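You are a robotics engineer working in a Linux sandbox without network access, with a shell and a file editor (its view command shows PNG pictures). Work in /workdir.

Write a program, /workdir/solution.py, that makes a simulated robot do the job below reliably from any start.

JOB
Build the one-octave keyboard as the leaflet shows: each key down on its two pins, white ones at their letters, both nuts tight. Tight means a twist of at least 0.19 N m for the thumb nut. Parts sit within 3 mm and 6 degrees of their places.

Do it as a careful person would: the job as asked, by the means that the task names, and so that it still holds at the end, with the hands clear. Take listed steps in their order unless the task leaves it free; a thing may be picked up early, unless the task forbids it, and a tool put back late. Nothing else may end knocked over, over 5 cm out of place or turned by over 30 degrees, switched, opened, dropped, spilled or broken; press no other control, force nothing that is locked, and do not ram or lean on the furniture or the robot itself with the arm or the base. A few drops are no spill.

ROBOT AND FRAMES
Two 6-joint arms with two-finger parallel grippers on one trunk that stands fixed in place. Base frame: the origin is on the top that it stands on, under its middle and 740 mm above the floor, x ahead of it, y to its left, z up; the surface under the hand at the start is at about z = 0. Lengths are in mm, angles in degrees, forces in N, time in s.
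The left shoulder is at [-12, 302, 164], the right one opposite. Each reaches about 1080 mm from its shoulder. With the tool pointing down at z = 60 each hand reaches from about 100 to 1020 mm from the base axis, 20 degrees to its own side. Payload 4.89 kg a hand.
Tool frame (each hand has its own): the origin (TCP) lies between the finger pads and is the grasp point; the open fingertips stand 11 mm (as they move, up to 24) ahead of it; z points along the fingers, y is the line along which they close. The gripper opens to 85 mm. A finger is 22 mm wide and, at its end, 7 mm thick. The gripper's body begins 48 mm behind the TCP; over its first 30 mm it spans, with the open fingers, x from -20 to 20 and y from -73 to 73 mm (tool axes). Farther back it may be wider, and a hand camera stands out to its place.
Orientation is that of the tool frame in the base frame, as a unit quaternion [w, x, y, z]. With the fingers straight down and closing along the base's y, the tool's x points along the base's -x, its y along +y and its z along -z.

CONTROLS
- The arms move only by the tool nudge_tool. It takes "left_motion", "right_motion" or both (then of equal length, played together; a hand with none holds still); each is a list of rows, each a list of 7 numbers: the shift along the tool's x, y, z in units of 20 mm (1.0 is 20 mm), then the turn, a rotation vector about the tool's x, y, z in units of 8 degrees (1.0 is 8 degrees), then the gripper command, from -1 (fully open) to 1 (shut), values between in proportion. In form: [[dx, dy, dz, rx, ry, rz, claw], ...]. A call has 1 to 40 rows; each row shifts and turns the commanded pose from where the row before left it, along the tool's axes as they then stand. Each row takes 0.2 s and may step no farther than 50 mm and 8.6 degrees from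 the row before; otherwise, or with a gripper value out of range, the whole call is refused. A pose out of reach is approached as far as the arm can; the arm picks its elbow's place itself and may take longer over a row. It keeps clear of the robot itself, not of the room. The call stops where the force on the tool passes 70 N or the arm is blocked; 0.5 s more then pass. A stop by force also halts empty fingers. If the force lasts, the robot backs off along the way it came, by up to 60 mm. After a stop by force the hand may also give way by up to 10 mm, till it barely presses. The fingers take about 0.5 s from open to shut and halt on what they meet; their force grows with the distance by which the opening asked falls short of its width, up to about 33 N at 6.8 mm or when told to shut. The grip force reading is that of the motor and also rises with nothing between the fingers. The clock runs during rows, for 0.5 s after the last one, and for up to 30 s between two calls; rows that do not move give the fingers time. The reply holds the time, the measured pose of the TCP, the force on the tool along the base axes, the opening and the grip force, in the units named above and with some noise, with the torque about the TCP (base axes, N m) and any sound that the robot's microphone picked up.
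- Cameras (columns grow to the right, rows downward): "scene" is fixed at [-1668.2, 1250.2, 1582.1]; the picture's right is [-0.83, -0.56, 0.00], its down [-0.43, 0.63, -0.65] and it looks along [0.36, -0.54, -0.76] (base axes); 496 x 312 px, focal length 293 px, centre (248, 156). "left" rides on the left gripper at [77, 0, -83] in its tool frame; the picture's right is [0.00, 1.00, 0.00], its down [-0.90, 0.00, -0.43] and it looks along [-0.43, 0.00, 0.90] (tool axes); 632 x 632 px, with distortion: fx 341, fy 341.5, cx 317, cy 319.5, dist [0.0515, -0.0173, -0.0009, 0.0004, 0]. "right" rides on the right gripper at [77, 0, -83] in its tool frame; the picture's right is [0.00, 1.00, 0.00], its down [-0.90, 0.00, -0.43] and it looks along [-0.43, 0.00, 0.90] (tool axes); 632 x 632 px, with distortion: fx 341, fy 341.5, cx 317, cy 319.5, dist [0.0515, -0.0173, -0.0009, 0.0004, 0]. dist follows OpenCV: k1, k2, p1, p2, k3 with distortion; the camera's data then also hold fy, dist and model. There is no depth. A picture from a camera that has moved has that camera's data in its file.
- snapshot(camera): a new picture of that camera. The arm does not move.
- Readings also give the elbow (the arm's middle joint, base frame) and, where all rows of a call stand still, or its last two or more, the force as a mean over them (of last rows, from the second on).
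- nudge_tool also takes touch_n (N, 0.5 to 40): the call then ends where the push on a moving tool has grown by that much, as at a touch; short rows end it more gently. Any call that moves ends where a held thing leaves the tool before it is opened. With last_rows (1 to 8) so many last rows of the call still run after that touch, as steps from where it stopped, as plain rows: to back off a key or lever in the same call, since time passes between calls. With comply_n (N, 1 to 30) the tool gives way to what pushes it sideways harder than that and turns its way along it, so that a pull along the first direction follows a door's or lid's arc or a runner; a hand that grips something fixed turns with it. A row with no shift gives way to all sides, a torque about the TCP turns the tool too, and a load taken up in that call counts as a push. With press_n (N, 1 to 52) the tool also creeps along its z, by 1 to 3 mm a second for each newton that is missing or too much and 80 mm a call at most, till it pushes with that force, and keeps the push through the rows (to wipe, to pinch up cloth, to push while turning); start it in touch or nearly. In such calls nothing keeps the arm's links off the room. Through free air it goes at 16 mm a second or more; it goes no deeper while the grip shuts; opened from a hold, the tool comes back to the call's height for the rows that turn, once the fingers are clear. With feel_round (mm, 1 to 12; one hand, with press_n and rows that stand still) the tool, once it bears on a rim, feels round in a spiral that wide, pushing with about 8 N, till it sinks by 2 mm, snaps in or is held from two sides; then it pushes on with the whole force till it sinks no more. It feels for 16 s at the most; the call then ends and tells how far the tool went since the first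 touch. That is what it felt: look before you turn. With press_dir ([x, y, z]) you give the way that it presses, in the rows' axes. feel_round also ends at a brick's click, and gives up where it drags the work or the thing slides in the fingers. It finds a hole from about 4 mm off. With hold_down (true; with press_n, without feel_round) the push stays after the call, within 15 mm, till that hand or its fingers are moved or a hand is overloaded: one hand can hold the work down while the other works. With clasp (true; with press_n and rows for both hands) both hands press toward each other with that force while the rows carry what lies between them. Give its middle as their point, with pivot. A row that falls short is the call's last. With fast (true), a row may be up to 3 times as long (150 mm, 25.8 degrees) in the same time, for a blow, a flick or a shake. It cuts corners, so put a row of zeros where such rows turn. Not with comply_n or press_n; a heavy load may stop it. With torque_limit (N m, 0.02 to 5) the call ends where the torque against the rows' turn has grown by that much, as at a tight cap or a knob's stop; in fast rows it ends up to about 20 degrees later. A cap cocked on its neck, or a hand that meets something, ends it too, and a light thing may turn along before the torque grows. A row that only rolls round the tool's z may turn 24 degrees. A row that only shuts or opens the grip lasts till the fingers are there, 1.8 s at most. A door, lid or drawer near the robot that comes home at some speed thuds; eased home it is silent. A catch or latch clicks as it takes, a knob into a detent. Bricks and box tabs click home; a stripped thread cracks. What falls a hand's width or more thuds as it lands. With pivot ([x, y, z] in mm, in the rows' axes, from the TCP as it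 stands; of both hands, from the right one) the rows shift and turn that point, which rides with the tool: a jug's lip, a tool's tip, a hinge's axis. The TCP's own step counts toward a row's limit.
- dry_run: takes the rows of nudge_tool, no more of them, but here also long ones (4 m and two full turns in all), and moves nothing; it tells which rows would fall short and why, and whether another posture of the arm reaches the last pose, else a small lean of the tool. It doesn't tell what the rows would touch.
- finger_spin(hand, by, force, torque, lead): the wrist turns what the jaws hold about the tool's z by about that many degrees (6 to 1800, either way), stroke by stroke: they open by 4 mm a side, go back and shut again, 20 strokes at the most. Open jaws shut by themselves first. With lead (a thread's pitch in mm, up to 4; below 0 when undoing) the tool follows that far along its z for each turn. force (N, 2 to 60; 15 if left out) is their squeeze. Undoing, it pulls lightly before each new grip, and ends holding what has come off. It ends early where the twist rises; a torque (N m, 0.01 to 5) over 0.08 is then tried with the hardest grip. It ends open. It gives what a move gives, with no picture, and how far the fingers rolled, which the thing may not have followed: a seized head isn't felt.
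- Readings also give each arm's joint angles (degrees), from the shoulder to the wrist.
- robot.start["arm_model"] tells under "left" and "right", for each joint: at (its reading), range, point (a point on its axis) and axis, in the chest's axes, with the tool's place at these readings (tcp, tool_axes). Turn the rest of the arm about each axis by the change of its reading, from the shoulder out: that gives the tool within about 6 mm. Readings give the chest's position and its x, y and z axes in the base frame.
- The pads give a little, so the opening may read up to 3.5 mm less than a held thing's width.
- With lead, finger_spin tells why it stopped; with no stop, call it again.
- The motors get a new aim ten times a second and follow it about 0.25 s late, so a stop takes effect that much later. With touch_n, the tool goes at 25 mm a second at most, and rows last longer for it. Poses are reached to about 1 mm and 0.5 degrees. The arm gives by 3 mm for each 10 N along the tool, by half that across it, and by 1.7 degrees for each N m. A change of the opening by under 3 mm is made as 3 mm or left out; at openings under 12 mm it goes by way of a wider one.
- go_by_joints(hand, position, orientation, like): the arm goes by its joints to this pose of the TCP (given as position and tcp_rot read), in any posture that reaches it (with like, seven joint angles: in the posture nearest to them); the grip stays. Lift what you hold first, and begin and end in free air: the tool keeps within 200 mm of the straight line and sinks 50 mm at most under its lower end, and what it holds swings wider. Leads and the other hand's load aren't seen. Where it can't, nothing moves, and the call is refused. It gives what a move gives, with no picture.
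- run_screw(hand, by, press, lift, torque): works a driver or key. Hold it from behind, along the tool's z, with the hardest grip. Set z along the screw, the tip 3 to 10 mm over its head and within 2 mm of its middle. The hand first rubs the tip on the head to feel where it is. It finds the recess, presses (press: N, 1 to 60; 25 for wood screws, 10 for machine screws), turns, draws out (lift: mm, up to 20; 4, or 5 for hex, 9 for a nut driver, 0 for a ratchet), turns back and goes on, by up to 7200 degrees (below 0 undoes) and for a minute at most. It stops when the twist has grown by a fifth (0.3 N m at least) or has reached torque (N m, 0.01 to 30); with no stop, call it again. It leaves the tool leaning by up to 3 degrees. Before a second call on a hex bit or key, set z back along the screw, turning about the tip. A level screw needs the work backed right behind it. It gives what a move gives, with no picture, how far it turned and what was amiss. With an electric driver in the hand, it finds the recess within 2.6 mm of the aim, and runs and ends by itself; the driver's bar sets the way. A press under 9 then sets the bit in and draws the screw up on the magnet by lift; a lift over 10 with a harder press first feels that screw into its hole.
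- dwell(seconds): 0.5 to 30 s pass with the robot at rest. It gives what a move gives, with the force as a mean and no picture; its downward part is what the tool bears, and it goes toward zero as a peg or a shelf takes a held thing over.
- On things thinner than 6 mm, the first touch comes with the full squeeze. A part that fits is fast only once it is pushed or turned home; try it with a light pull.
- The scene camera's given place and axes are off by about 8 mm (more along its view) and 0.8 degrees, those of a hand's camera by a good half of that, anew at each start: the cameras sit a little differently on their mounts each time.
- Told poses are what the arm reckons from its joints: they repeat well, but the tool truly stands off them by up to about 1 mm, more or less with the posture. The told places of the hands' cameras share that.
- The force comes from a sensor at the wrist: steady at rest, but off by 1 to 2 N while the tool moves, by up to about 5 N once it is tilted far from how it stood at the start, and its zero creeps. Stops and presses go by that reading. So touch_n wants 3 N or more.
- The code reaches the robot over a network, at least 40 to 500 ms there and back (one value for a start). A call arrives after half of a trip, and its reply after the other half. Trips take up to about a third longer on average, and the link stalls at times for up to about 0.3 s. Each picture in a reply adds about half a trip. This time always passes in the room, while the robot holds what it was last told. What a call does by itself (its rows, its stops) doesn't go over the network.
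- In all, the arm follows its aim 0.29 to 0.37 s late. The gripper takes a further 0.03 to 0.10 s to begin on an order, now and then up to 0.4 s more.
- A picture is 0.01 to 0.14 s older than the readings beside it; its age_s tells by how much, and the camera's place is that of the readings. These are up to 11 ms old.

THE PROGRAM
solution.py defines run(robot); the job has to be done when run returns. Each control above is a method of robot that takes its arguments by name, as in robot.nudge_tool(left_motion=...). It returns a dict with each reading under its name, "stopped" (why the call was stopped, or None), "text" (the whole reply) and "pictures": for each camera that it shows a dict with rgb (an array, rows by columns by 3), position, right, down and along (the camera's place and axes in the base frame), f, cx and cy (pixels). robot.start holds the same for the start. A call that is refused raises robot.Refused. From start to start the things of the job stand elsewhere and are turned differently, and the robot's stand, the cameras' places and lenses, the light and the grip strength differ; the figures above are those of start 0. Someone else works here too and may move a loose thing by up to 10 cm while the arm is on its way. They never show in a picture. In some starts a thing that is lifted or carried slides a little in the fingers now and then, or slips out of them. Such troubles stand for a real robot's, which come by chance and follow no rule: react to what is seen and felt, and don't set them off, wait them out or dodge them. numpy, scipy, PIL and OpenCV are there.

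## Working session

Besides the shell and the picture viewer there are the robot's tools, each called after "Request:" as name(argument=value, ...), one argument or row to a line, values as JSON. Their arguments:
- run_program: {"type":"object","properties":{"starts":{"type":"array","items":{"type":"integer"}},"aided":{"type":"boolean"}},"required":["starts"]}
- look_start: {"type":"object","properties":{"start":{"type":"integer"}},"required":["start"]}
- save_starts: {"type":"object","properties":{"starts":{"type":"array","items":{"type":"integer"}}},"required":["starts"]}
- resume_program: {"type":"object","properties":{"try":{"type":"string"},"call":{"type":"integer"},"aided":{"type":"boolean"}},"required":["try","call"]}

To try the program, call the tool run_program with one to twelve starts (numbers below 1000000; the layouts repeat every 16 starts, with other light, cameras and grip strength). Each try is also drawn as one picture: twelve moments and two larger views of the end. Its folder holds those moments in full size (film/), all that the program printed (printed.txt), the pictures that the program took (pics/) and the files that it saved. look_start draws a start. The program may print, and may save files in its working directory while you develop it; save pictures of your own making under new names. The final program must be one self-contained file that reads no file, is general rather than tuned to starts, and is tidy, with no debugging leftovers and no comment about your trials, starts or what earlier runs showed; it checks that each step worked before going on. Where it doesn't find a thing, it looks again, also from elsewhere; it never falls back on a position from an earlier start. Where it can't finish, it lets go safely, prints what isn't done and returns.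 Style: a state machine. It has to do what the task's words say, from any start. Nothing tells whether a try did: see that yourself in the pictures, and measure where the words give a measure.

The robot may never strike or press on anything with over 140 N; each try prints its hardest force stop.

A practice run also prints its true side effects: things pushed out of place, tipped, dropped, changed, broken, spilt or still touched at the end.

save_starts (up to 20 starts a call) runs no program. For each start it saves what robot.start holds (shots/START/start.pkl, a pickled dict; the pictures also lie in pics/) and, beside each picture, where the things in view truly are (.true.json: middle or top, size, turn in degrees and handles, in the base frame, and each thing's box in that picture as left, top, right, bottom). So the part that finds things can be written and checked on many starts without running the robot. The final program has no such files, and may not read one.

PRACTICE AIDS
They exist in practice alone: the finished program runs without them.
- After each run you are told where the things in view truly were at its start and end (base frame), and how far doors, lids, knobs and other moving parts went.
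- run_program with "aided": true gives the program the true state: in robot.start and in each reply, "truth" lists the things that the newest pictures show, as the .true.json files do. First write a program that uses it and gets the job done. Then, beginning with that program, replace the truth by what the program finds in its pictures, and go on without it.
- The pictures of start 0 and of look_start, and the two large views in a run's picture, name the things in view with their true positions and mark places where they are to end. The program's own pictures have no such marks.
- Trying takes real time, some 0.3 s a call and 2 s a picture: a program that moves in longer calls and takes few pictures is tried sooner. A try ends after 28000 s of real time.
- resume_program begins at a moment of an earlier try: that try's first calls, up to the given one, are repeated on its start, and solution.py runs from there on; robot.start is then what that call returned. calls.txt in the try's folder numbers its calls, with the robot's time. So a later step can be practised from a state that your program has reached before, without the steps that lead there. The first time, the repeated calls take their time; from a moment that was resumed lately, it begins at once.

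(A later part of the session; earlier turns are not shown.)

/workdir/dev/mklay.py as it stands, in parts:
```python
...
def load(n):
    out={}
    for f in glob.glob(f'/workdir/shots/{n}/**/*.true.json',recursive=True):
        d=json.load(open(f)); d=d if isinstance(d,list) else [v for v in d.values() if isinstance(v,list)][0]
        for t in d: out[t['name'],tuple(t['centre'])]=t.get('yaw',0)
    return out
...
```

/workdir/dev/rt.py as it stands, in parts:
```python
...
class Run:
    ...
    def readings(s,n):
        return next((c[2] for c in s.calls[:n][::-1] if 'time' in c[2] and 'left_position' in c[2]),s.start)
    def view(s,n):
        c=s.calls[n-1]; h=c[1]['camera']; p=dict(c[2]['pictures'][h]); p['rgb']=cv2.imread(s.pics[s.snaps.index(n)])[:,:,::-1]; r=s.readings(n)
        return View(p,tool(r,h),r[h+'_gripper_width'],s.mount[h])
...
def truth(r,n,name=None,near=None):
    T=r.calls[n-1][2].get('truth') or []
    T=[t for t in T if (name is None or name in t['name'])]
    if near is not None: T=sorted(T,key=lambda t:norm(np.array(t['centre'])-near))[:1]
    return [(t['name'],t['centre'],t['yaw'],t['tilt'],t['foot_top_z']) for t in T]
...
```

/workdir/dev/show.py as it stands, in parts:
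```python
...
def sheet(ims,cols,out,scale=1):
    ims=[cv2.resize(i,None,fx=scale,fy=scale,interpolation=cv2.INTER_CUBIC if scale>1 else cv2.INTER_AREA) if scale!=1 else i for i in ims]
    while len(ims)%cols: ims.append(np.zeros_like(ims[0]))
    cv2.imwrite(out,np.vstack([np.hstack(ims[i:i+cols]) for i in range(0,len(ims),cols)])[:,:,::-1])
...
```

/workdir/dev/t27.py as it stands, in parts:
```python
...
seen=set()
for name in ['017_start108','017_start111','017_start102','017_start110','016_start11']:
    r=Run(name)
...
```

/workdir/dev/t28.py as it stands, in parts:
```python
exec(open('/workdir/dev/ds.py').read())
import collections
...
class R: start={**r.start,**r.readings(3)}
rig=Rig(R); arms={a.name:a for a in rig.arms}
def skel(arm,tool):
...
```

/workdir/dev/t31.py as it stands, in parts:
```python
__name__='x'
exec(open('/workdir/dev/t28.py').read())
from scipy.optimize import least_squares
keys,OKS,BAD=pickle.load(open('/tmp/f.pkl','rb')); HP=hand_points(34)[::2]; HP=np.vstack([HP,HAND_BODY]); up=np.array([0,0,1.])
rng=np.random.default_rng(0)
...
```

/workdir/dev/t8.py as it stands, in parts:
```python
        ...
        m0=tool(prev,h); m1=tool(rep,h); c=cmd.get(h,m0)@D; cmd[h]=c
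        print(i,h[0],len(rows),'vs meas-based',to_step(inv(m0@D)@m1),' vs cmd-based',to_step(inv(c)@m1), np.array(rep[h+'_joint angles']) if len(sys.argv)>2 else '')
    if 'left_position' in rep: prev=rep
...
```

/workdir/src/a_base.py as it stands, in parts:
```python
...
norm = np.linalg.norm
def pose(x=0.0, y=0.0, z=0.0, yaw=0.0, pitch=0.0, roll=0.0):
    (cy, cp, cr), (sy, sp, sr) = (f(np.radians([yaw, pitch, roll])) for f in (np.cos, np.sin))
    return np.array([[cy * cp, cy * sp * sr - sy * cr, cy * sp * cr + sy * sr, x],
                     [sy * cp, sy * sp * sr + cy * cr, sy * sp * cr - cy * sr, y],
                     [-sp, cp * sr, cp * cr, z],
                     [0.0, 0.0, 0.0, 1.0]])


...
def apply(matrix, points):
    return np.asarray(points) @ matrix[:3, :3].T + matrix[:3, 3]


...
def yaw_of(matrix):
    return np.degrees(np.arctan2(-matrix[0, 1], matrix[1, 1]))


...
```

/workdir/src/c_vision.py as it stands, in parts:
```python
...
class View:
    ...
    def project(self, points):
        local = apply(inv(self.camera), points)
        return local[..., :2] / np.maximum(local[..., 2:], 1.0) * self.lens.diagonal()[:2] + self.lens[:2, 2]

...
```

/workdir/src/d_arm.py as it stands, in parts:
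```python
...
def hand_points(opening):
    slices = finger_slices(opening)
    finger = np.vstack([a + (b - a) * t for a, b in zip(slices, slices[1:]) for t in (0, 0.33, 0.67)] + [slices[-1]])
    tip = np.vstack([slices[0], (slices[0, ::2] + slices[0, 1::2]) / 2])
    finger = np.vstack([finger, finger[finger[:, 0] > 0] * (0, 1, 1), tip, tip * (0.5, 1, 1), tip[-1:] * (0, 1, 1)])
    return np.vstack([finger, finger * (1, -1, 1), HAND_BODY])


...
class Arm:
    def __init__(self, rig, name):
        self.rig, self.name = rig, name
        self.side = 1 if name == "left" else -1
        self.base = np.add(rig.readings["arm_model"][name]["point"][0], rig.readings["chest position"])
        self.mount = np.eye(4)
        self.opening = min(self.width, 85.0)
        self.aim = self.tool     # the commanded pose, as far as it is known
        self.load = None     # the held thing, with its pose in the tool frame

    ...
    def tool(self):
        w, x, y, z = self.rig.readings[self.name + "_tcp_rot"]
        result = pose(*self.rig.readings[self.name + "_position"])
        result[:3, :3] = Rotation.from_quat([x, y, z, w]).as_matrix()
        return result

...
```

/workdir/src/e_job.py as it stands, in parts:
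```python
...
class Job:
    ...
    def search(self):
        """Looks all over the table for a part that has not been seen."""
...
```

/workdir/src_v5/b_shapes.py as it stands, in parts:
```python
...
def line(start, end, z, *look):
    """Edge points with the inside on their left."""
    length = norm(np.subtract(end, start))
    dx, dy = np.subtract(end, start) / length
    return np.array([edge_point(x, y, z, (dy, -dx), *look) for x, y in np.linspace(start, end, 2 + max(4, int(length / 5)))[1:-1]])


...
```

View /workdir/v/s1.png

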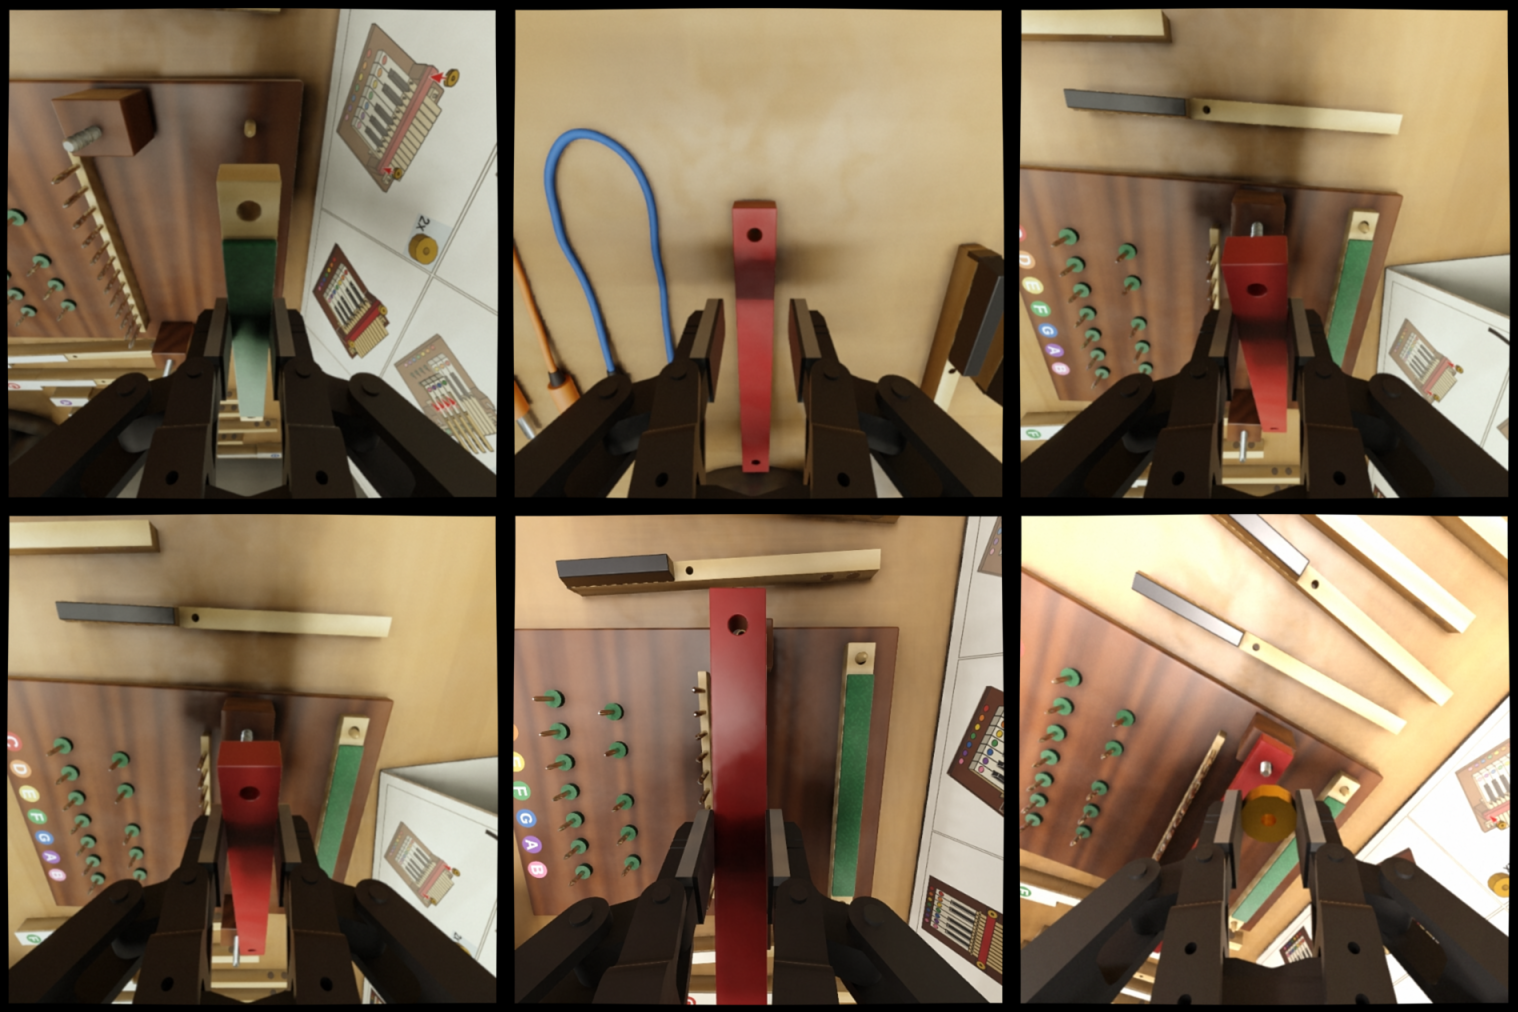

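```bash
cd /workdir; cat > /tmp/a.py <<'EOF'
exec(open('/workdir/dev/ds.py').read())
def rep(name,ns,what):
    r=Run(name)
    for n in ns:
        q=r.readings(n); h='left'; base=np.add(r.start['arm_model'][h]['point'][0],r.start['chest position']); J=q[h+'_joint angles']; hd=np.radians(-J[0]); rad=np.array([np.cos(hd),np.sin(hd),0]); inw=np.array([rad[1],-rad[0],0])
        t=truth(r,n,what,np.array(q[h+'_position']))
        if not t: print(n,'-'); continue
        t=t[0]; L=114 if 'stop' in what else 106; W=11 if 'stop' in what else 9; out=[]
        for s in (1,-1):
            P=pose(*t[1],t[2],s*t[3]); C=apply(P,[(x,y,7) for x in (-L,L) for y in (-W,W)]); C=C[np.argsort(norm(C[:,:2]-base[:2],axis=1))[:2]]
            if C[:,2].mean()<=t[1][2]+7.01: out=[(round((c-base)@rad),round((c-base)@inw),round(c[2]),'r',round(norm((c-base)[:2]))) for c in C]
        print(name,n,base,'J',J[:2],'tilt',t[3],out,q[h+'_force'])
rep('019_start214',[55,56],'felt'); rep('019_start214',[97,98,115,116,133,134,151,152],'stop'); rep('019_start213',[83,84],'stop'); rep('019_start223',[93,94],'stop'); rep('019_start219',range(52,60),'felt')
for name in ('017_start102','017_start110'):
    r=Run(name); n=int(re.search(r'(\d+) width',r.log)[1]); rep(name,[n,n+1],'felt')
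EOF
python3 /tmp/a.py; python3 -c "
import pickle
s,c=pickle.load(open('/workdir/runs/019_start214/calls.pkl','rb'))
for n in (98,116,134): print(c[n-1][2]['text'][-420:].replace('\n',' | '))"
```

```text
019_start214 55 [ 60.1 419.9 163.9] J [-16.6, -19.2] tilt 0 [(50, 59, 14, 'r', 77), (44, 76, 14, 'r', 88)] [0.3, 1.3, -0.9]
019_start214 56 [ 60.1 419.9 163.9] J [-14.3, -26.0] tilt 6 [(87, 67, 105, 'r', 109), (81, 84, 105, 'r', 117)] [0.1, 1.5, -0.3]
019_start214 97 [ 60.1 419.9 163.9] J [-27.0, -14.4] tilt 0 [(83, 37, 14, 'r', 90), (72, 56, 14, 'r', 91)] [0.0, 0.4, 0.0]
019_start214 98 [ 60.1 419.9 163.9] J [-27.1, -31.8] tilt 19 [(88, 43, 59, 'r', 98), (78, 62, 59, 'r', 100)] [1.4, -0.1, -1.1]
019_start214 115 [ 60.1 419.9 163.9] J [-26.9, -13.5] tilt 0 [(86, 35, 14, 'r', 93), (75, 55, 14, 'r', 93)] [-0.3, 0.2, 0.3]
019_start214 116 [ 60.1 419.9 163.9] J [-26.9, -30.9] tilt 18 [(91, 41, 61, 'r', 100), (80, 61, 61, 'r', 101)] [0.8, -0.4, -1.6]
019_start214 133 [ 60.1 419.9 163.9] J [-26.9, -13.3] tilt 0 [(78, 52, 14, 'r', 93), (89, 33, 14, 'r', 94)] [-0.1, -0.3, -0.6]
019_start214 134 [ 60.1 419.9 163.9] J [-27.2, -30.7] tilt 16 [(82, 55, 66, 'r', 99), (93, 36, 66, 'r', 100)] [1.2, -0.4, -1.6]
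019_start214 151 [ 60.1 419.9 163.9] J [-26.2, -12.0] tilt 0 [(84, 53, 14, 'r', 99), (94, 34, 14, 'r', 100)] [0.1, 1.2, 0.3]
019_start214 152 [ 60.1 419.9 163.9] J [-26.1, -29.1] tilt 0 [(84, 54, 119, 'r', 100), (95, 35, 119, 'r', 101)] [0.5, -0.3, -1.6]
019_start213 83 [ 59.8 420.  164. ] J [9.3, -25.0] tilt 0 [(58, 145, 14, 'r', 156), (61, 166, 14, 'r', 177)] [-0.1, 0.3, 0.1]
019_start213 84 [ 59.8 420.  164. ] J [9.5, -39.2] tilt 10 [(59, 146, 101, 'r', 158), (62, 168, 101, 'r', 179)] [0.1, 0.1, -4.3]
019_start223 93 [ 59.9 420.  164.1] J [82.0, -7.0] tilt 0 [(130, -74, 14, 'r', 150), (148, -86, 14, 'r', 172)] [-0.3, 0.4, 1.1]
019_start223 94 [ 59.9 420.  164.1] J [67.5, -14.3] tilt 0 [(232, -106, 119, 'r', 255), (252, -113, 119, 'r', 277)] [-0.3, 0.5, -0.4]
019_start219 52 [ 60.1 420.  163.9] J [-23.2, -16.9] tilt 0 [(21, 128, 14, 'r', 130), (34, 140, 14, 'r', 144)] [-0.3, 0.3, -0.2]
019_start219 53 [ 60.1 420.  163.9] J [-23.2, -16.8] tilt 0 [(21, 128, 14, 'r', 130), (34, 140, 14, 'r', 144)] [0.5, 0.1, 0.0]
019_start219 54 [ 60.1 420.  163.9] J [-23.2, -16.8] tilt 0 [(21, 128, 14, 'r', 130), (34, 140, 14, 'r', 144)] [0.5, 0.1, 0.0]
019_start219 55 [ 60.1 420.  163.9] J [-23.2, -16.8] tilt 0 [(21, 128, 14, 'r', 130), (34, 140, 14, 'r', 144)] [0.5, 0.1, 0.0]
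019_start219 56 [ 60.1 420.  163.9] J [-23.2, -16.8] tilt 0 [(21, 128, 14, 'r', 130), (34, 140, 14, 'r', 144)] [0.5, 0.1, 0.0]
019_start219 57 [ 60.1 420.  163.9] J [-23.2, -16.8] tilt 0 [(21, 128, 14, 'r', 130), (34, 140, 14, 'r', 144)] [0.2, 0.1, -0.1]
019_start219 58 [ 60.1 420.  163.9] J [-23.2, -16.8] tilt 0 [(21, 128, 14, 'r', 130), (34, 140, 14, 'r', 144)] [0.2, 0.1, -0.1]
019_start219 59 [ 60.1 420.  163.9] J [-23.2, -16.8] tilt 0 [(21, 128, 14, 'r', 130), (34, 140, 14, 'r', 144)] [0.2, 0.1, -0.1]
017_start102 34 [ 60.1 420.1 164.1] J [-18.6, -25.6] tilt 1 [(49, 60, 12, 'r', 77), (42, 77, 12, 'r', 88)] [-0.2, -0.5, 1.2]
017_start102 35 [ 60.1 420.1 164.1] J [-18.5, -39.6] tilt 27 [(58, 65, 64, 'r', 87), (52, 82, 64, 'r', 97)] [1.4, -0.3, -0.5]
017_start110 33 [ 60.2 420.1 164. ] J [-18.3, -25.1] tilt 0 [(47, 69, 14, 'r', 84), (42, 87, 14, 'r', 96)] [-0.2, 0.0, -0.1]
017_start110 34 [ 60.2 420.1 164. ] J [-18.3, -39.3] tilt 90 [(163, 108, -97, 'r', 195), (163, 108, 115, 'r', 195)] [0.3, 0.3, -0.4]
 | right_force: [0.8, 0.5, -0.6] | right_mean force: [0.76, 0.41, -0.81] | right_ft_torque: [-0.09, 0.12, -0.01] | right_gripper_width: 30.4 | right_gripper_force: 0.0 | right_joint angles: [-23.2, -16.9, 0.0, 81.0, 64.0, 90.0, -23.0] | right_elbow: [-51.1, -364.9, 570.9] | left joints allow a turn about the tool's z of: [320.0, -20.0] | chest position: [0.1, -0.1, 163.9] | chest axes: [[1.0, 0.0, 0.0], [0.0, 1.0, 0.0], [0.0, 0.0, 1.0]]
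] | right_force: [0.9, 0.3, -0.4] | right_mean force: [0.81, 0.39, -0.77] | right_ft_torque: [-0.05, 0.13, 0.01] | right_gripper_width: 30.4 | right_gripper_force: 0.2 | right_joint angles: [-23.2, -16.9, 0.0, 81.0, 64.0, 90.0, -23.0] | right_elbow: [-51.1, -364.9, 570.9] | left joints allow a turn about the tool's z of: [320.0, -20.0] | chest position: [0.1, -0.1, 163.9] | chest axes: [[1.0, 0.0, 0.0], [0.0, 1.0, 0.0], [0.0, 0.0, 1.0]]
1] | right_force: [1.0, 0.1, -0.7] | right_mean force: [0.77, 0.39, -0.82] | right_ft_torque: [-0.03, 0.14, 0.0] | right_gripper_width: 30.4 | right_gripper_force: 0.0 | right_joint angles: [-23.2, -16.9, 0.0, 81.0, 64.0, 90.0, -23.0] | right_elbow: [-51.1, -364.9, 570.9] | left joints allow a turn about the tool's z of: [320.0, -20.0] | chest position: [0.1, -0.1, 163.9] | chest axes: [[1.0, 0.0, 0.0], [0.0, 1.0, 0.0], [0.0, 0.0, 1.0]]
```

```bash
cd /workdir; cat > /tmp/a.py <<'EOF'
__name__='x'
exec(open('/workdir/dev/t28.py').read())
keys,OKS,BAD=pickle.load(open('/tmp/f.pkl','rb')); HP=hand_points(34)[:-10]
PK={1:skel(arms['right'],arms['right'].tool),-1:skel(arms['left'],arms['left'].tool)}
rot=[];fix=[]
for _,k in OKS:
    P=apply(k['tool'],HP); s=int(np.sign(k['base'][1]))
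    for kk in (k,PK[s]):
        d=P-kk['base']*(1,1,0); sd=np.sign(kk['base'][1]); i=kk['inward']; rad=sd*np.array([-i[1],i[0],0]); m=norm(d[:,:2],axis=1)<300
        rot.append(np.c_[d[m]@rad,d[m]@i,d[m,2]]); fix.append(np.c_[d[m,0],-sd*d[m,1],d[m,2]])
im=np.full((700,1600,3),255,np.uint8)
for row,P in enumerate((np.vstack(rot),np.vstack(fix))):
  for j,(z0,z1) in enumerate([(0,50),(50,90),(90,125),(125,220)]):
    t=np.full((350,400,3),255,np.uint8)
    for x,y,z in P[(P[:,2]>=z0)&(P[:,2]<z1)]: cv2.circle(t,(int(100+y),int(200-x)),2,(60,160,60),-1)
    for g in range(-200,300,50): cv2.line(t,(100+g,0),(100+g,350),(0,0,0) if g==0 else (190,190,190)); cv2.line(t,(0,200+g),(400,200+g),(0,0,0) if g==0 else (190,190,190))
    cv2.putText(t,f'{("rot","fix")[row]} {z0}-{z1}',(5,340),0,.6,(0,0,255),2); im[row*350:row*350+350,j*400:j*400+400]=t
cv2.imwrite('v/s1.png',im)
EOF
python3 /tmp/a.py
```

```text
Traceback (most recent call last):
  File "/tmp/a.py", line 2, in <module>
    exec(open('/workdir/dev/t28.py').read())
    ~~~~^^^^^^^^^^^^^^^^^^^^^^^^^^^^^^^^^^^^
  File "<string>", line 5, in <module>
TypeError: Rig.__init__() missing 1 required positional argument: 'things'
```

View /workdir/v/s1.png

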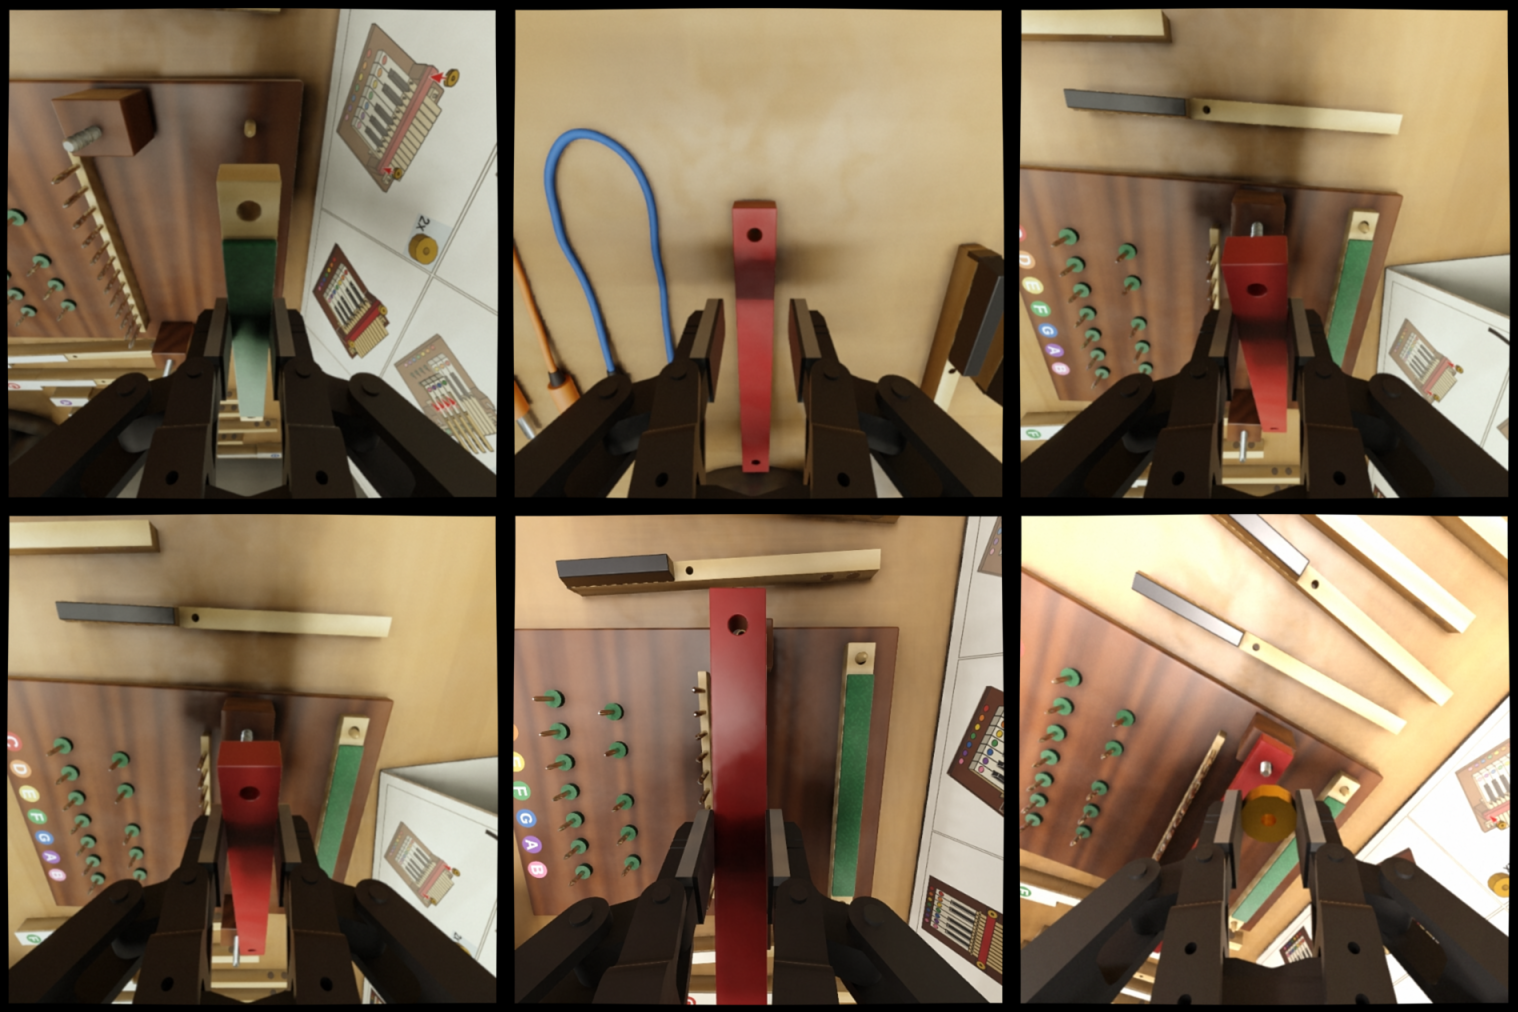

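```bash
cd /workdir; sed -i 's/rig=Rig(R);/rig=Rig(R,list);/' dev/t28.py; python3 /tmp/a.py
```

```text
(no output)
```

View /workdir/v/s1.png

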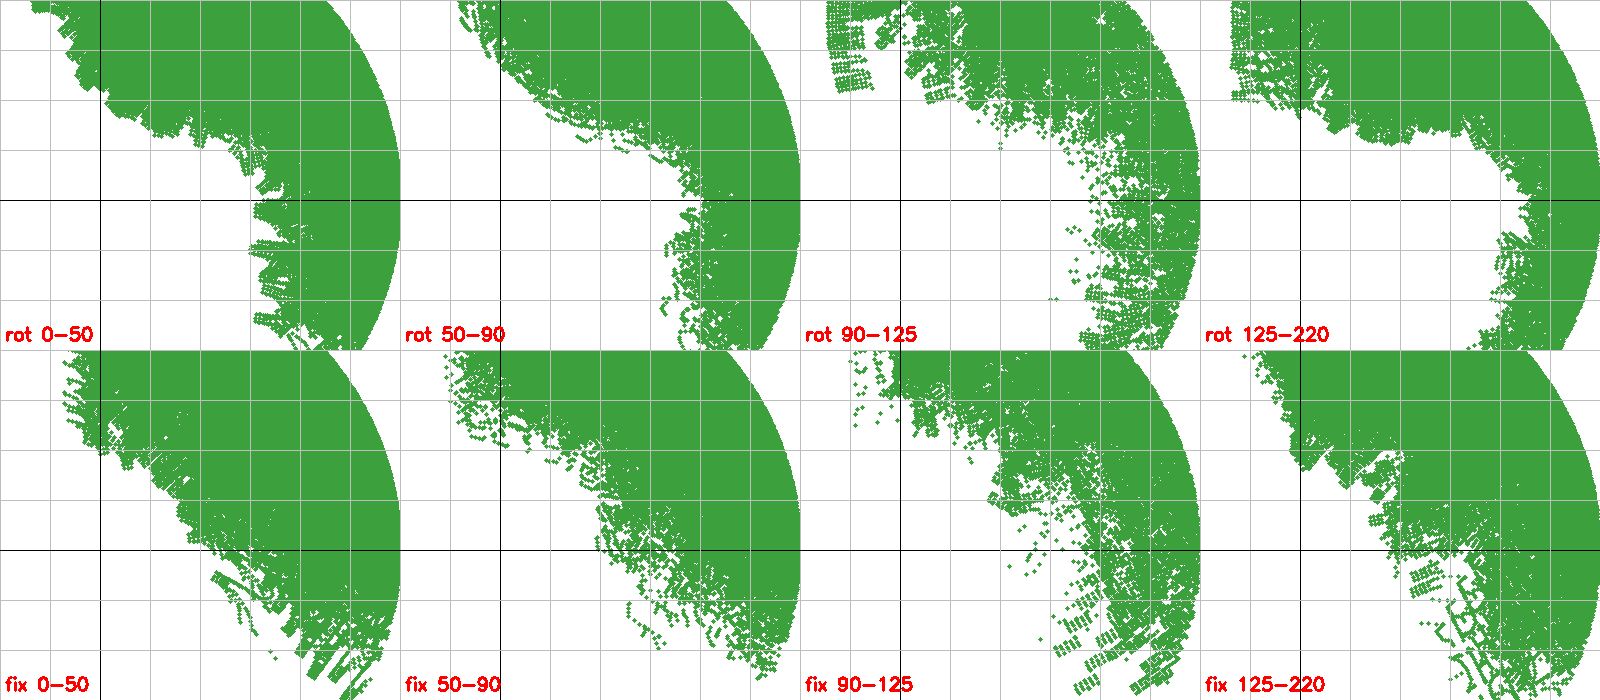

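```bash
cd /workdir; cat > /tmp/a.py <<'EOF'
exec(open('/workdir/dev/ds.py').read())
r=Run('019_start219')
for n in [*range(172,186),197,202,203,204,205,211,219,225,242,243,244,245,246,247,248,260]:
    c=r.calls[n-1]; q=r.readings(n); h='right' if n<212 else 'left'
    if c[0]!='dry_run': print(n,c[0][:5],q['time'],q[h+'_position'],round(yaw_of(tool(q,h))),q[h+'_gripper_width'],q[h+'_force'],[t[1:] for t in truth(r,n,'nut',np.array(q[h+'_position']))],[t[1:3] for t in truth(r,n,'frame')],(c[2].get('stopped') or '')[30:70], c[2].get('sound') or '')
for i,c in enumerate(r.calls):
    if '70' in str(c[2].get('stopped')) or 'force on the tool passed' in c[2].get('text',''): print(i+1,c[0],c[2]['stopped'])
print([(i+1,c[0],c[2]['stopped'][:120],c[2]['time']) for i,c in enumerate(r.calls) if c[2].get('stopped') and i>300 and 'as much as was asked' not in c[2]['stopped']])
def crop(n,p,w=60):
    v=r.view(n); u=v.project(np.array([p],float))[0].astype(int).clip(w,632-w); return cv2.resize(v.rgb[u[1]-w:u[1]+w,u[0]-w:u[0]+w].astype(np.uint8),(360,360),interpolation=cv2.INTER_CUBIC)
T=lambda n:truth(r,n,'nut',np.array(r.readings(n)[r.calls[n-1][1]['camera']+'_position']))[0][1]
ns=[143,149,172,178,202,219,225,242]+[n for n in r.snaps if 185<n<=197]+[260]
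sheet([crop(n,T(n) if n>197 and n!=260 or n<185 else ((398,-211,7) if n<200 else (378,-178,70))) for n in ns],4,'/workdir/v/s1.png',1)
EOF
python3 /tmp/a.py
```

```text
172 snaps 402.4 [68.3, 58.6, 63.5] -135 38.4 [0.1, -0.4, -0.7] [([69.0, 61.0, 7.0], 121.0, 0, [0.0, 13.0])] [([333.0, -77.0, 39.0], -90.0)]  
173 nudge 405.6 [68.5, 60.2, 27.2] -138 38.4 [0.3, -0.4, -0.9] [([69.0, 61.0, 7.0], 121.0, 0, [0.0, 13.0])] [([333.0, -77.0, 39.0], -90.0)]  
174 nudge 406.8 [68.5, 60.1, 27.2] -138 25.5 [-0.2, -0.2, -0.5] [([69.0, 61.0, 7.0], 121.0, 0, [0.0, 13.0])] [([333.0, -77.0, 39.0], -90.0)]  
175 nudge 408.8 [68.4, 60.7, 132.4] -138 25.5 [-0.4, 0.9, -1.4] [([69.0, 61.0, 111.0], 121.0, 0, [105.0, 118.0])] [([333.0, -77.0, 39.0], -90.0)]  
177 nudge 415.9 [378.5, -177.6, 132.0] 0 25.1 [0.0, 0.5, -1.3] [([378.0, -177.0, 106.0], -104.0, 1, [99.0, 113.0])] [([333.0, -77.0, 39.0], -90.0)]  
178 snaps 415.9 [378.5, -177.6, 132.0] 0 25.1 [0.0, 0.5, -1.3] [([378.0, -177.0, 106.0], -104.0, 1, [99.0, 113.0])] [([333.0, -77.0, 39.0], -90.0)]  
179 nudge 417.9 [380.7, -176.8, 111.7] 0 25.1 [0.3, -0.1, -0.5] [([379.0, -177.0, 86.0], -104.0, 3, [79.0, 94.0])] [([333.0, -77.0, 39.0], -90.0)]  
180 nudge 419.2 [380.7, -176.8, 112.0] 0 25.1 [-0.3, 0.1, -0.9] [([378.0, -177.0, 87.0], -104.0, 4, [79.0, 94.0])] [([333.0, -77.0, 39.0], -90.0)]  
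181 nudge 420.8 [380.7, -177.1, 104.6] 0 25.1 [-0.3, 0.2, 0.9] [([378.0, -177.0, 79.0], -104.0, 0, [73.0, 86.0])] [([334.0, -77.0, 39.0], -90.0)]  the force on the tool changed by as muc 
182 nudge 425.8 [380.4, -176.9, 104.3] 0 25.1 [0.7, -0.2, 0.0] [([378.0, -177.0, 79.0], -105.0, 0, [73.0, 86.0])] [([334.0, -77.0, 39.0], -90.0)]  it sank and bears again, or is held fro 
183 snaps 425.8 [380.4, -176.9, 104.3] 0 25.1 [0.7, -0.2, 0.0] [([378.0, -177.0, 79.0], -105.0, 0, [73.0, 86.0])] [([334.0, -77.0, 39.0], -90.0)]  
184 nudge 428.3 [380.2, -176.7, 134.5] 0 0.0 [0.1, -0.3, -1.2] [([395.0, -228.0, 15.0], 97.0, 106, [0.0, 29.0])] [([333.0, -78.0, 39.0], -91.0)]  the held thing left the tool; the comma 
185 nudge 429.6 [380.2, -176.7, 134.5] 0 38.0 [-0.1, -0.2, -1.0] [([399.0, -209.0, 7.0], 87.0, 180, [0.0, 13.0])] [([333.0, -78.0, 39.0], -91.0)]  
197 snaps 437.8 [461.1, -177.8, 229.5] 0 30.0 [-0.8, 0.7, -0.7] [([399.0, -209.0, 7.0], 87.0, 180, [0.0, 13.0])] [([333.0, -78.0, 39.0], -91.0)]  
202 snaps 449.6 [399.3, -223.2, 63.8] -90 38.0 [0.6, -0.3, -0.8] [([399.0, -209.0, 7.0], 87.0, 180, [0.0, 13.0])] [([333.0, -78.0, 39.0], -91.0)]  
203 nudge 452.6 [398.6, -214.7, 28.4] -90 38.0 [0.4, -0.7, -0.6] [([399.0, -209.0, 7.0], 87.0, 180, [0.0, 13.0])] [([333.0, -78.0, 39.0], -91.0)]  
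204 nudge 453.9 [398.6, -214.7, 28.4] -90 25.8 [0.5, 0.1, -0.4] [([399.0, -209.0, 7.0], 87.0, 180, [0.0, 13.0])] [([333.0, -78.0, 39.0], -91.0)]  
205 nudge 456.1 [398.9, -215.4, 136.8] -90 25.8 [0.4, 0.2, -1.6] [([399.0, -210.0, 115.0], 87.0, 180, [109.0, 122.0])] [([333.0, -78.0, 39.0], -91.0)]  
211 nudge 468.6 [334.5, 315.1, 29.5] -90 38.0 [0.3, -0.1, -0.3] [([335.0, 321.0, 7.0], 86.0, 180, [0.0, 13.0])] [([333.0, -78.0, 39.0], -91.0)]  
219 snaps 481.4 [334.3, 318.6, 63.5] 0 37.6 [0.8, 0.0, 0.0] [([335.0, 321.0, 7.0], 86.0, 180, [0.0, 13.0])] [([333.0, -78.0, 39.0], -91.0)]  
225 snaps 493.9 [377.1, -179.7, 131.3] 0 25.5 [0.2, 0.6, 0.0] [([379.0, -180.0, 111.0], 79.0, 180, [105.0, 118.0])] [([333.0, -78.0, 39.0], -91.0)]  
242 snaps 529.0 [377.4, -180.3, 132.1] 0 25.8 [0.4, 0.5, 0.0] [([377.0, -180.0, 112.0], -119.0, 180, [105.0, 118.0])] [([333.0, -78.0, 39.0], -91.0)]  
243 nudge 531.0 [377.4, -178.1, 108.8] 0 25.8 [0.9, -0.5, -0.5] [([377.0, -178.0, 89.0], -119.0, 180, [82.0, 95.0])] [([333.0, -78.0, 39.0], -91.0)]  
244 nudge 532.4 [377.6, -178.1, 109.8] 0 25.8 [0.5, -0.4, -0.4] [([377.0, -178.0, 90.0], -119.0, 180, [83.0, 96.0])] [([333.0, -78.0, 39.0], -91.0)]  
245 nudge 534.2 [377.6, -178.1, 93.8] 0 25.8 [0.2, 1.0, 0.8] [([377.0, -178.0, 74.0], -119.0, 180, [67.0, 80.0])] [([333.0, -78.0, 39.0], -91.0)]  
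246 snaps 534.2 [377.6, -178.1, 93.8] 0 25.8 [0.2, 1.0, 0.8] [([377.0, -178.0, 74.0], -119.0, 180, [67.0, 80.0])] [([333.0, -78.0, 39.0], -91.0)]  
247 finge 600.2 [376.5, -177.9, 91.4] 159 38.8 [0.5, -0.3, 0.5] [([377.0, -178.0, 74.0], -135.0, 180, [67.0, 80.0])] [([333.0, -78.0, 39.0], -91.0)]  
248 finge 663.0 [376.8, -179.1, 91.2] 159 38.8 [0.2, -0.2, 0.1] [([377.0, -179.0, 74.0], 46.0, 180, [67.0, 80.0])] [([333.0, -78.0, 39.0], -91.0)]  
260 snaps 862.6 [363.2, -158.4, 199.2] 0 30.4 [0.7, 0.8, -0.1] [([377.0, -179.0, 74.0], -126.0, 180, [67.0, 80.0])] [([333.0, -78.0, 39.0], -91.0)]  
364 finger_spin the force on the tool passed its limit at 70 N (the readings are from after the stop); the commanded pose is now the measured one
[(364, 'finger_spin', 'the force on the tool passed its limit at 70 N (the readings are from after the stop); the commanded pose is now the mea', 2094.0), (513, 'finger_spin', 'the grip shut on nothing', 4044.6), (663, 'finger_spin', 'the grip shut on nothing', 6058.6), (837, 'finger_spin', 'the grip shut on nothing', 8350.5), (862, 'finger_spin', 'the grip shut on nothing', 8633.1)]
```

View /workdir/v/s1.png

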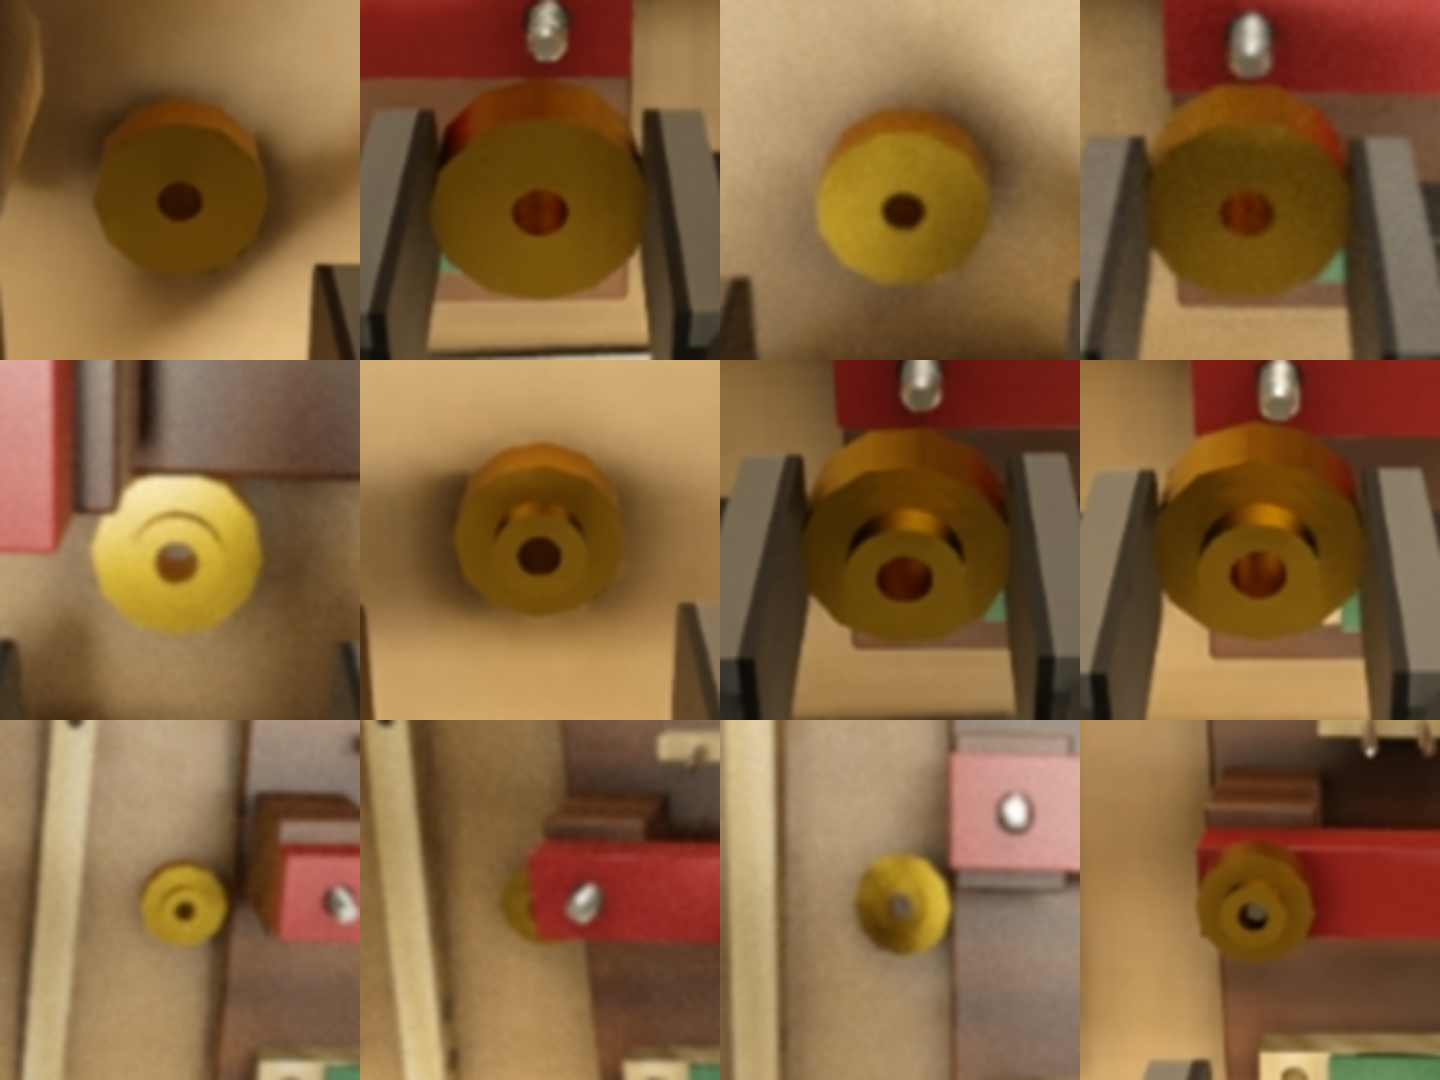

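```bash
cd /workdir; wc -l src/*.py dev/*.py; cat dev/build.sh; cat dev/hook.py
```

```text
    55 src/a_base.py
   236 src/b_shapes.py
   421 src/c_vision.py
   362 src/d_arm.py
   637 src/e_job.py
    52 dev/ba1.py
    42 dev/base.py
    22 dev/ds.py
    29 dev/e1.py
    19 dev/e2.py
    23 dev/e3.py
    41 dev/e4.py
    27 dev/e5.py
    56 dev/geo.py
    78 dev/hook.py
    17 dev/m1.py
    25 dev/m2.py
    32 dev/m3.py
    45 dev/m4.py
     7 dev/m5.py
    22 dev/mklay.py
    77 dev/mock.py
    37 dev/rt.py
    12 dev/show.py
    17 dev/t1.py
     6 dev/t10.py
    18 dev/t11.py
    18 dev/t12.py
    13 dev/t13.py
    13 dev/t14.py
    28 dev/t15.py
    11 dev/t16.py
     7 dev/t17.py
    21 dev/t18.py
    26 dev/t19.py
    18 dev/t2.py
    14 dev/t20.py
    12 dev/t21.py
     7 dev/t22.py
     9 dev/t23.py
    17 dev/t24.py
     9 dev/t25.py
    15 dev/t26.py
    27 dev/t27.py
    28 dev/t28.py
    42 dev/t29.py
    15 dev/t3.py
    16 dev/t30.py
    30 dev/t31.py
    11 dev/t4.py
     5 dev/t5.py
     6 dev/t6.py
     9 dev/t7.py
    11 dev/t8.py
    24 dev/t9.py
    19 dev/vt.py
    29 dev/x1.py
    55 dev/x_data.py
    24 dev/x_dry.py
     3 dev/x_nokeys.py
  3007 total
cd /workdir; cat src/[a-e]_*.py dev/hook.py $1 > solution.py; python3 -m pyflakes solution.py 2>/dev/null | head


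# ---- development hook
import pickle as _pickle, time as _time
np.set_printoptions(suppress=True, linewidth=200, precision=2)
_calls = []
_out = open("log.txt", "w")


def log(*a):
    print(len(_calls), *[round(float(x), 2) if isinstance(x, (float, np.floating)) else x for x in a], file=_out, flush=True)


_states = {}
_RESUME = None


def save_state(job):
    _states[len(_calls)] = dict(frame=job.frame.pose.tolist(), loose=[_dump(p) for p in job.loose], lost=[_dump(p) for p in job.lost], berths=[b.tolist() for b in job.berths], wall={k: float(v) for k, v in job.rig.wall.items()},
                                mounts=[a.mount.tolist() for a in job.rig.arms], seats=[(s.filled, bool(s.down), s.tight) for s in job.seats], model=job.rig.robot.start["arm_model"])
    _pickle.dump(_states, open("states.pkl", "wb"))


_seeks = []


def _dump(t):
    return (t.kind, t.shape.roll, t.pose.tolist())


def save_seek(job, kind, views):
    _seeks.append(dict(call=len(_calls), kind=kind, frame=job.frame.pose.tolist(), filled=[s.filled for s in job.seats], seat=job.seats.index(job.seat), loose=[_dump(p) for p in job.loose]))
    _pickle.dump(_seeks, open("seeks.pkl", "wb"))


def dev_drop(job): pass
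def dev_bias(seat): return 0
def dev_look(arm): pass
def dev_rolls(r): return r
def dev_seeks(): return 9


def resumed(job):
    s = _RESUME
    if s:
        job.loose, job.lost = ([Thing(rolled(k, r), np.array(p)) for k, r, p in s[n]] for n in ("loose", "lost")); job.rig.wall = s.get("wall", job.rig.wall); job.rig.make_room(job.loose); job.berths = [np.array(b) for b in s["berths"]] if "berths" in s else [pose(s["frame"][0][3] - 15, y) for y in np.arange(*s["span"], 12.0)]
        for a, m in zip(job.rig.arms, s["mounts"]): a.mount[:] = m
        for seat, v in zip(job.seats, s["seats"]): seat.filled, seat.down, seat.tight = v
        job.frame = Thing(assembly([t for t in job.seats if t.filled]), np.array(s["frame"]))
        return job.choose


class _Spy:
    def __init__(self, robot):
        self._r = robot; self.start = robot.start; self.Refused = robot.Refused
        if _RESUME: self.start = {"arm_model": _RESUME["model"], **robot.start}

    def __getattr__(self, name):
        def call(**kw):
            r = getattr(self._r, name)(**kw)
            _calls.append((name, kw, {k: ({c: {a: b for a, b in p.items() if a != "rgb"} for c, p in v.items()} if k == "pictures" else v) for k, v in r.items()}))
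            return r
        return call


_run = run


def run(robot):
    t = _time.process_time()
    import os; log(os.getcwd())
    try:
        _run(_Spy(robot))
    except BaseException:
        import traceback; log(traceback.format_exc()); print("CRASH", traceback.format_exc()[-300:])
    finally:
        log("cpu", _time.process_time() - t)
        _pickle.dump(({k: v for k, v in robot.start.items() if k != "pictures"}, _calls), open("calls.pkl", "wb"))
```

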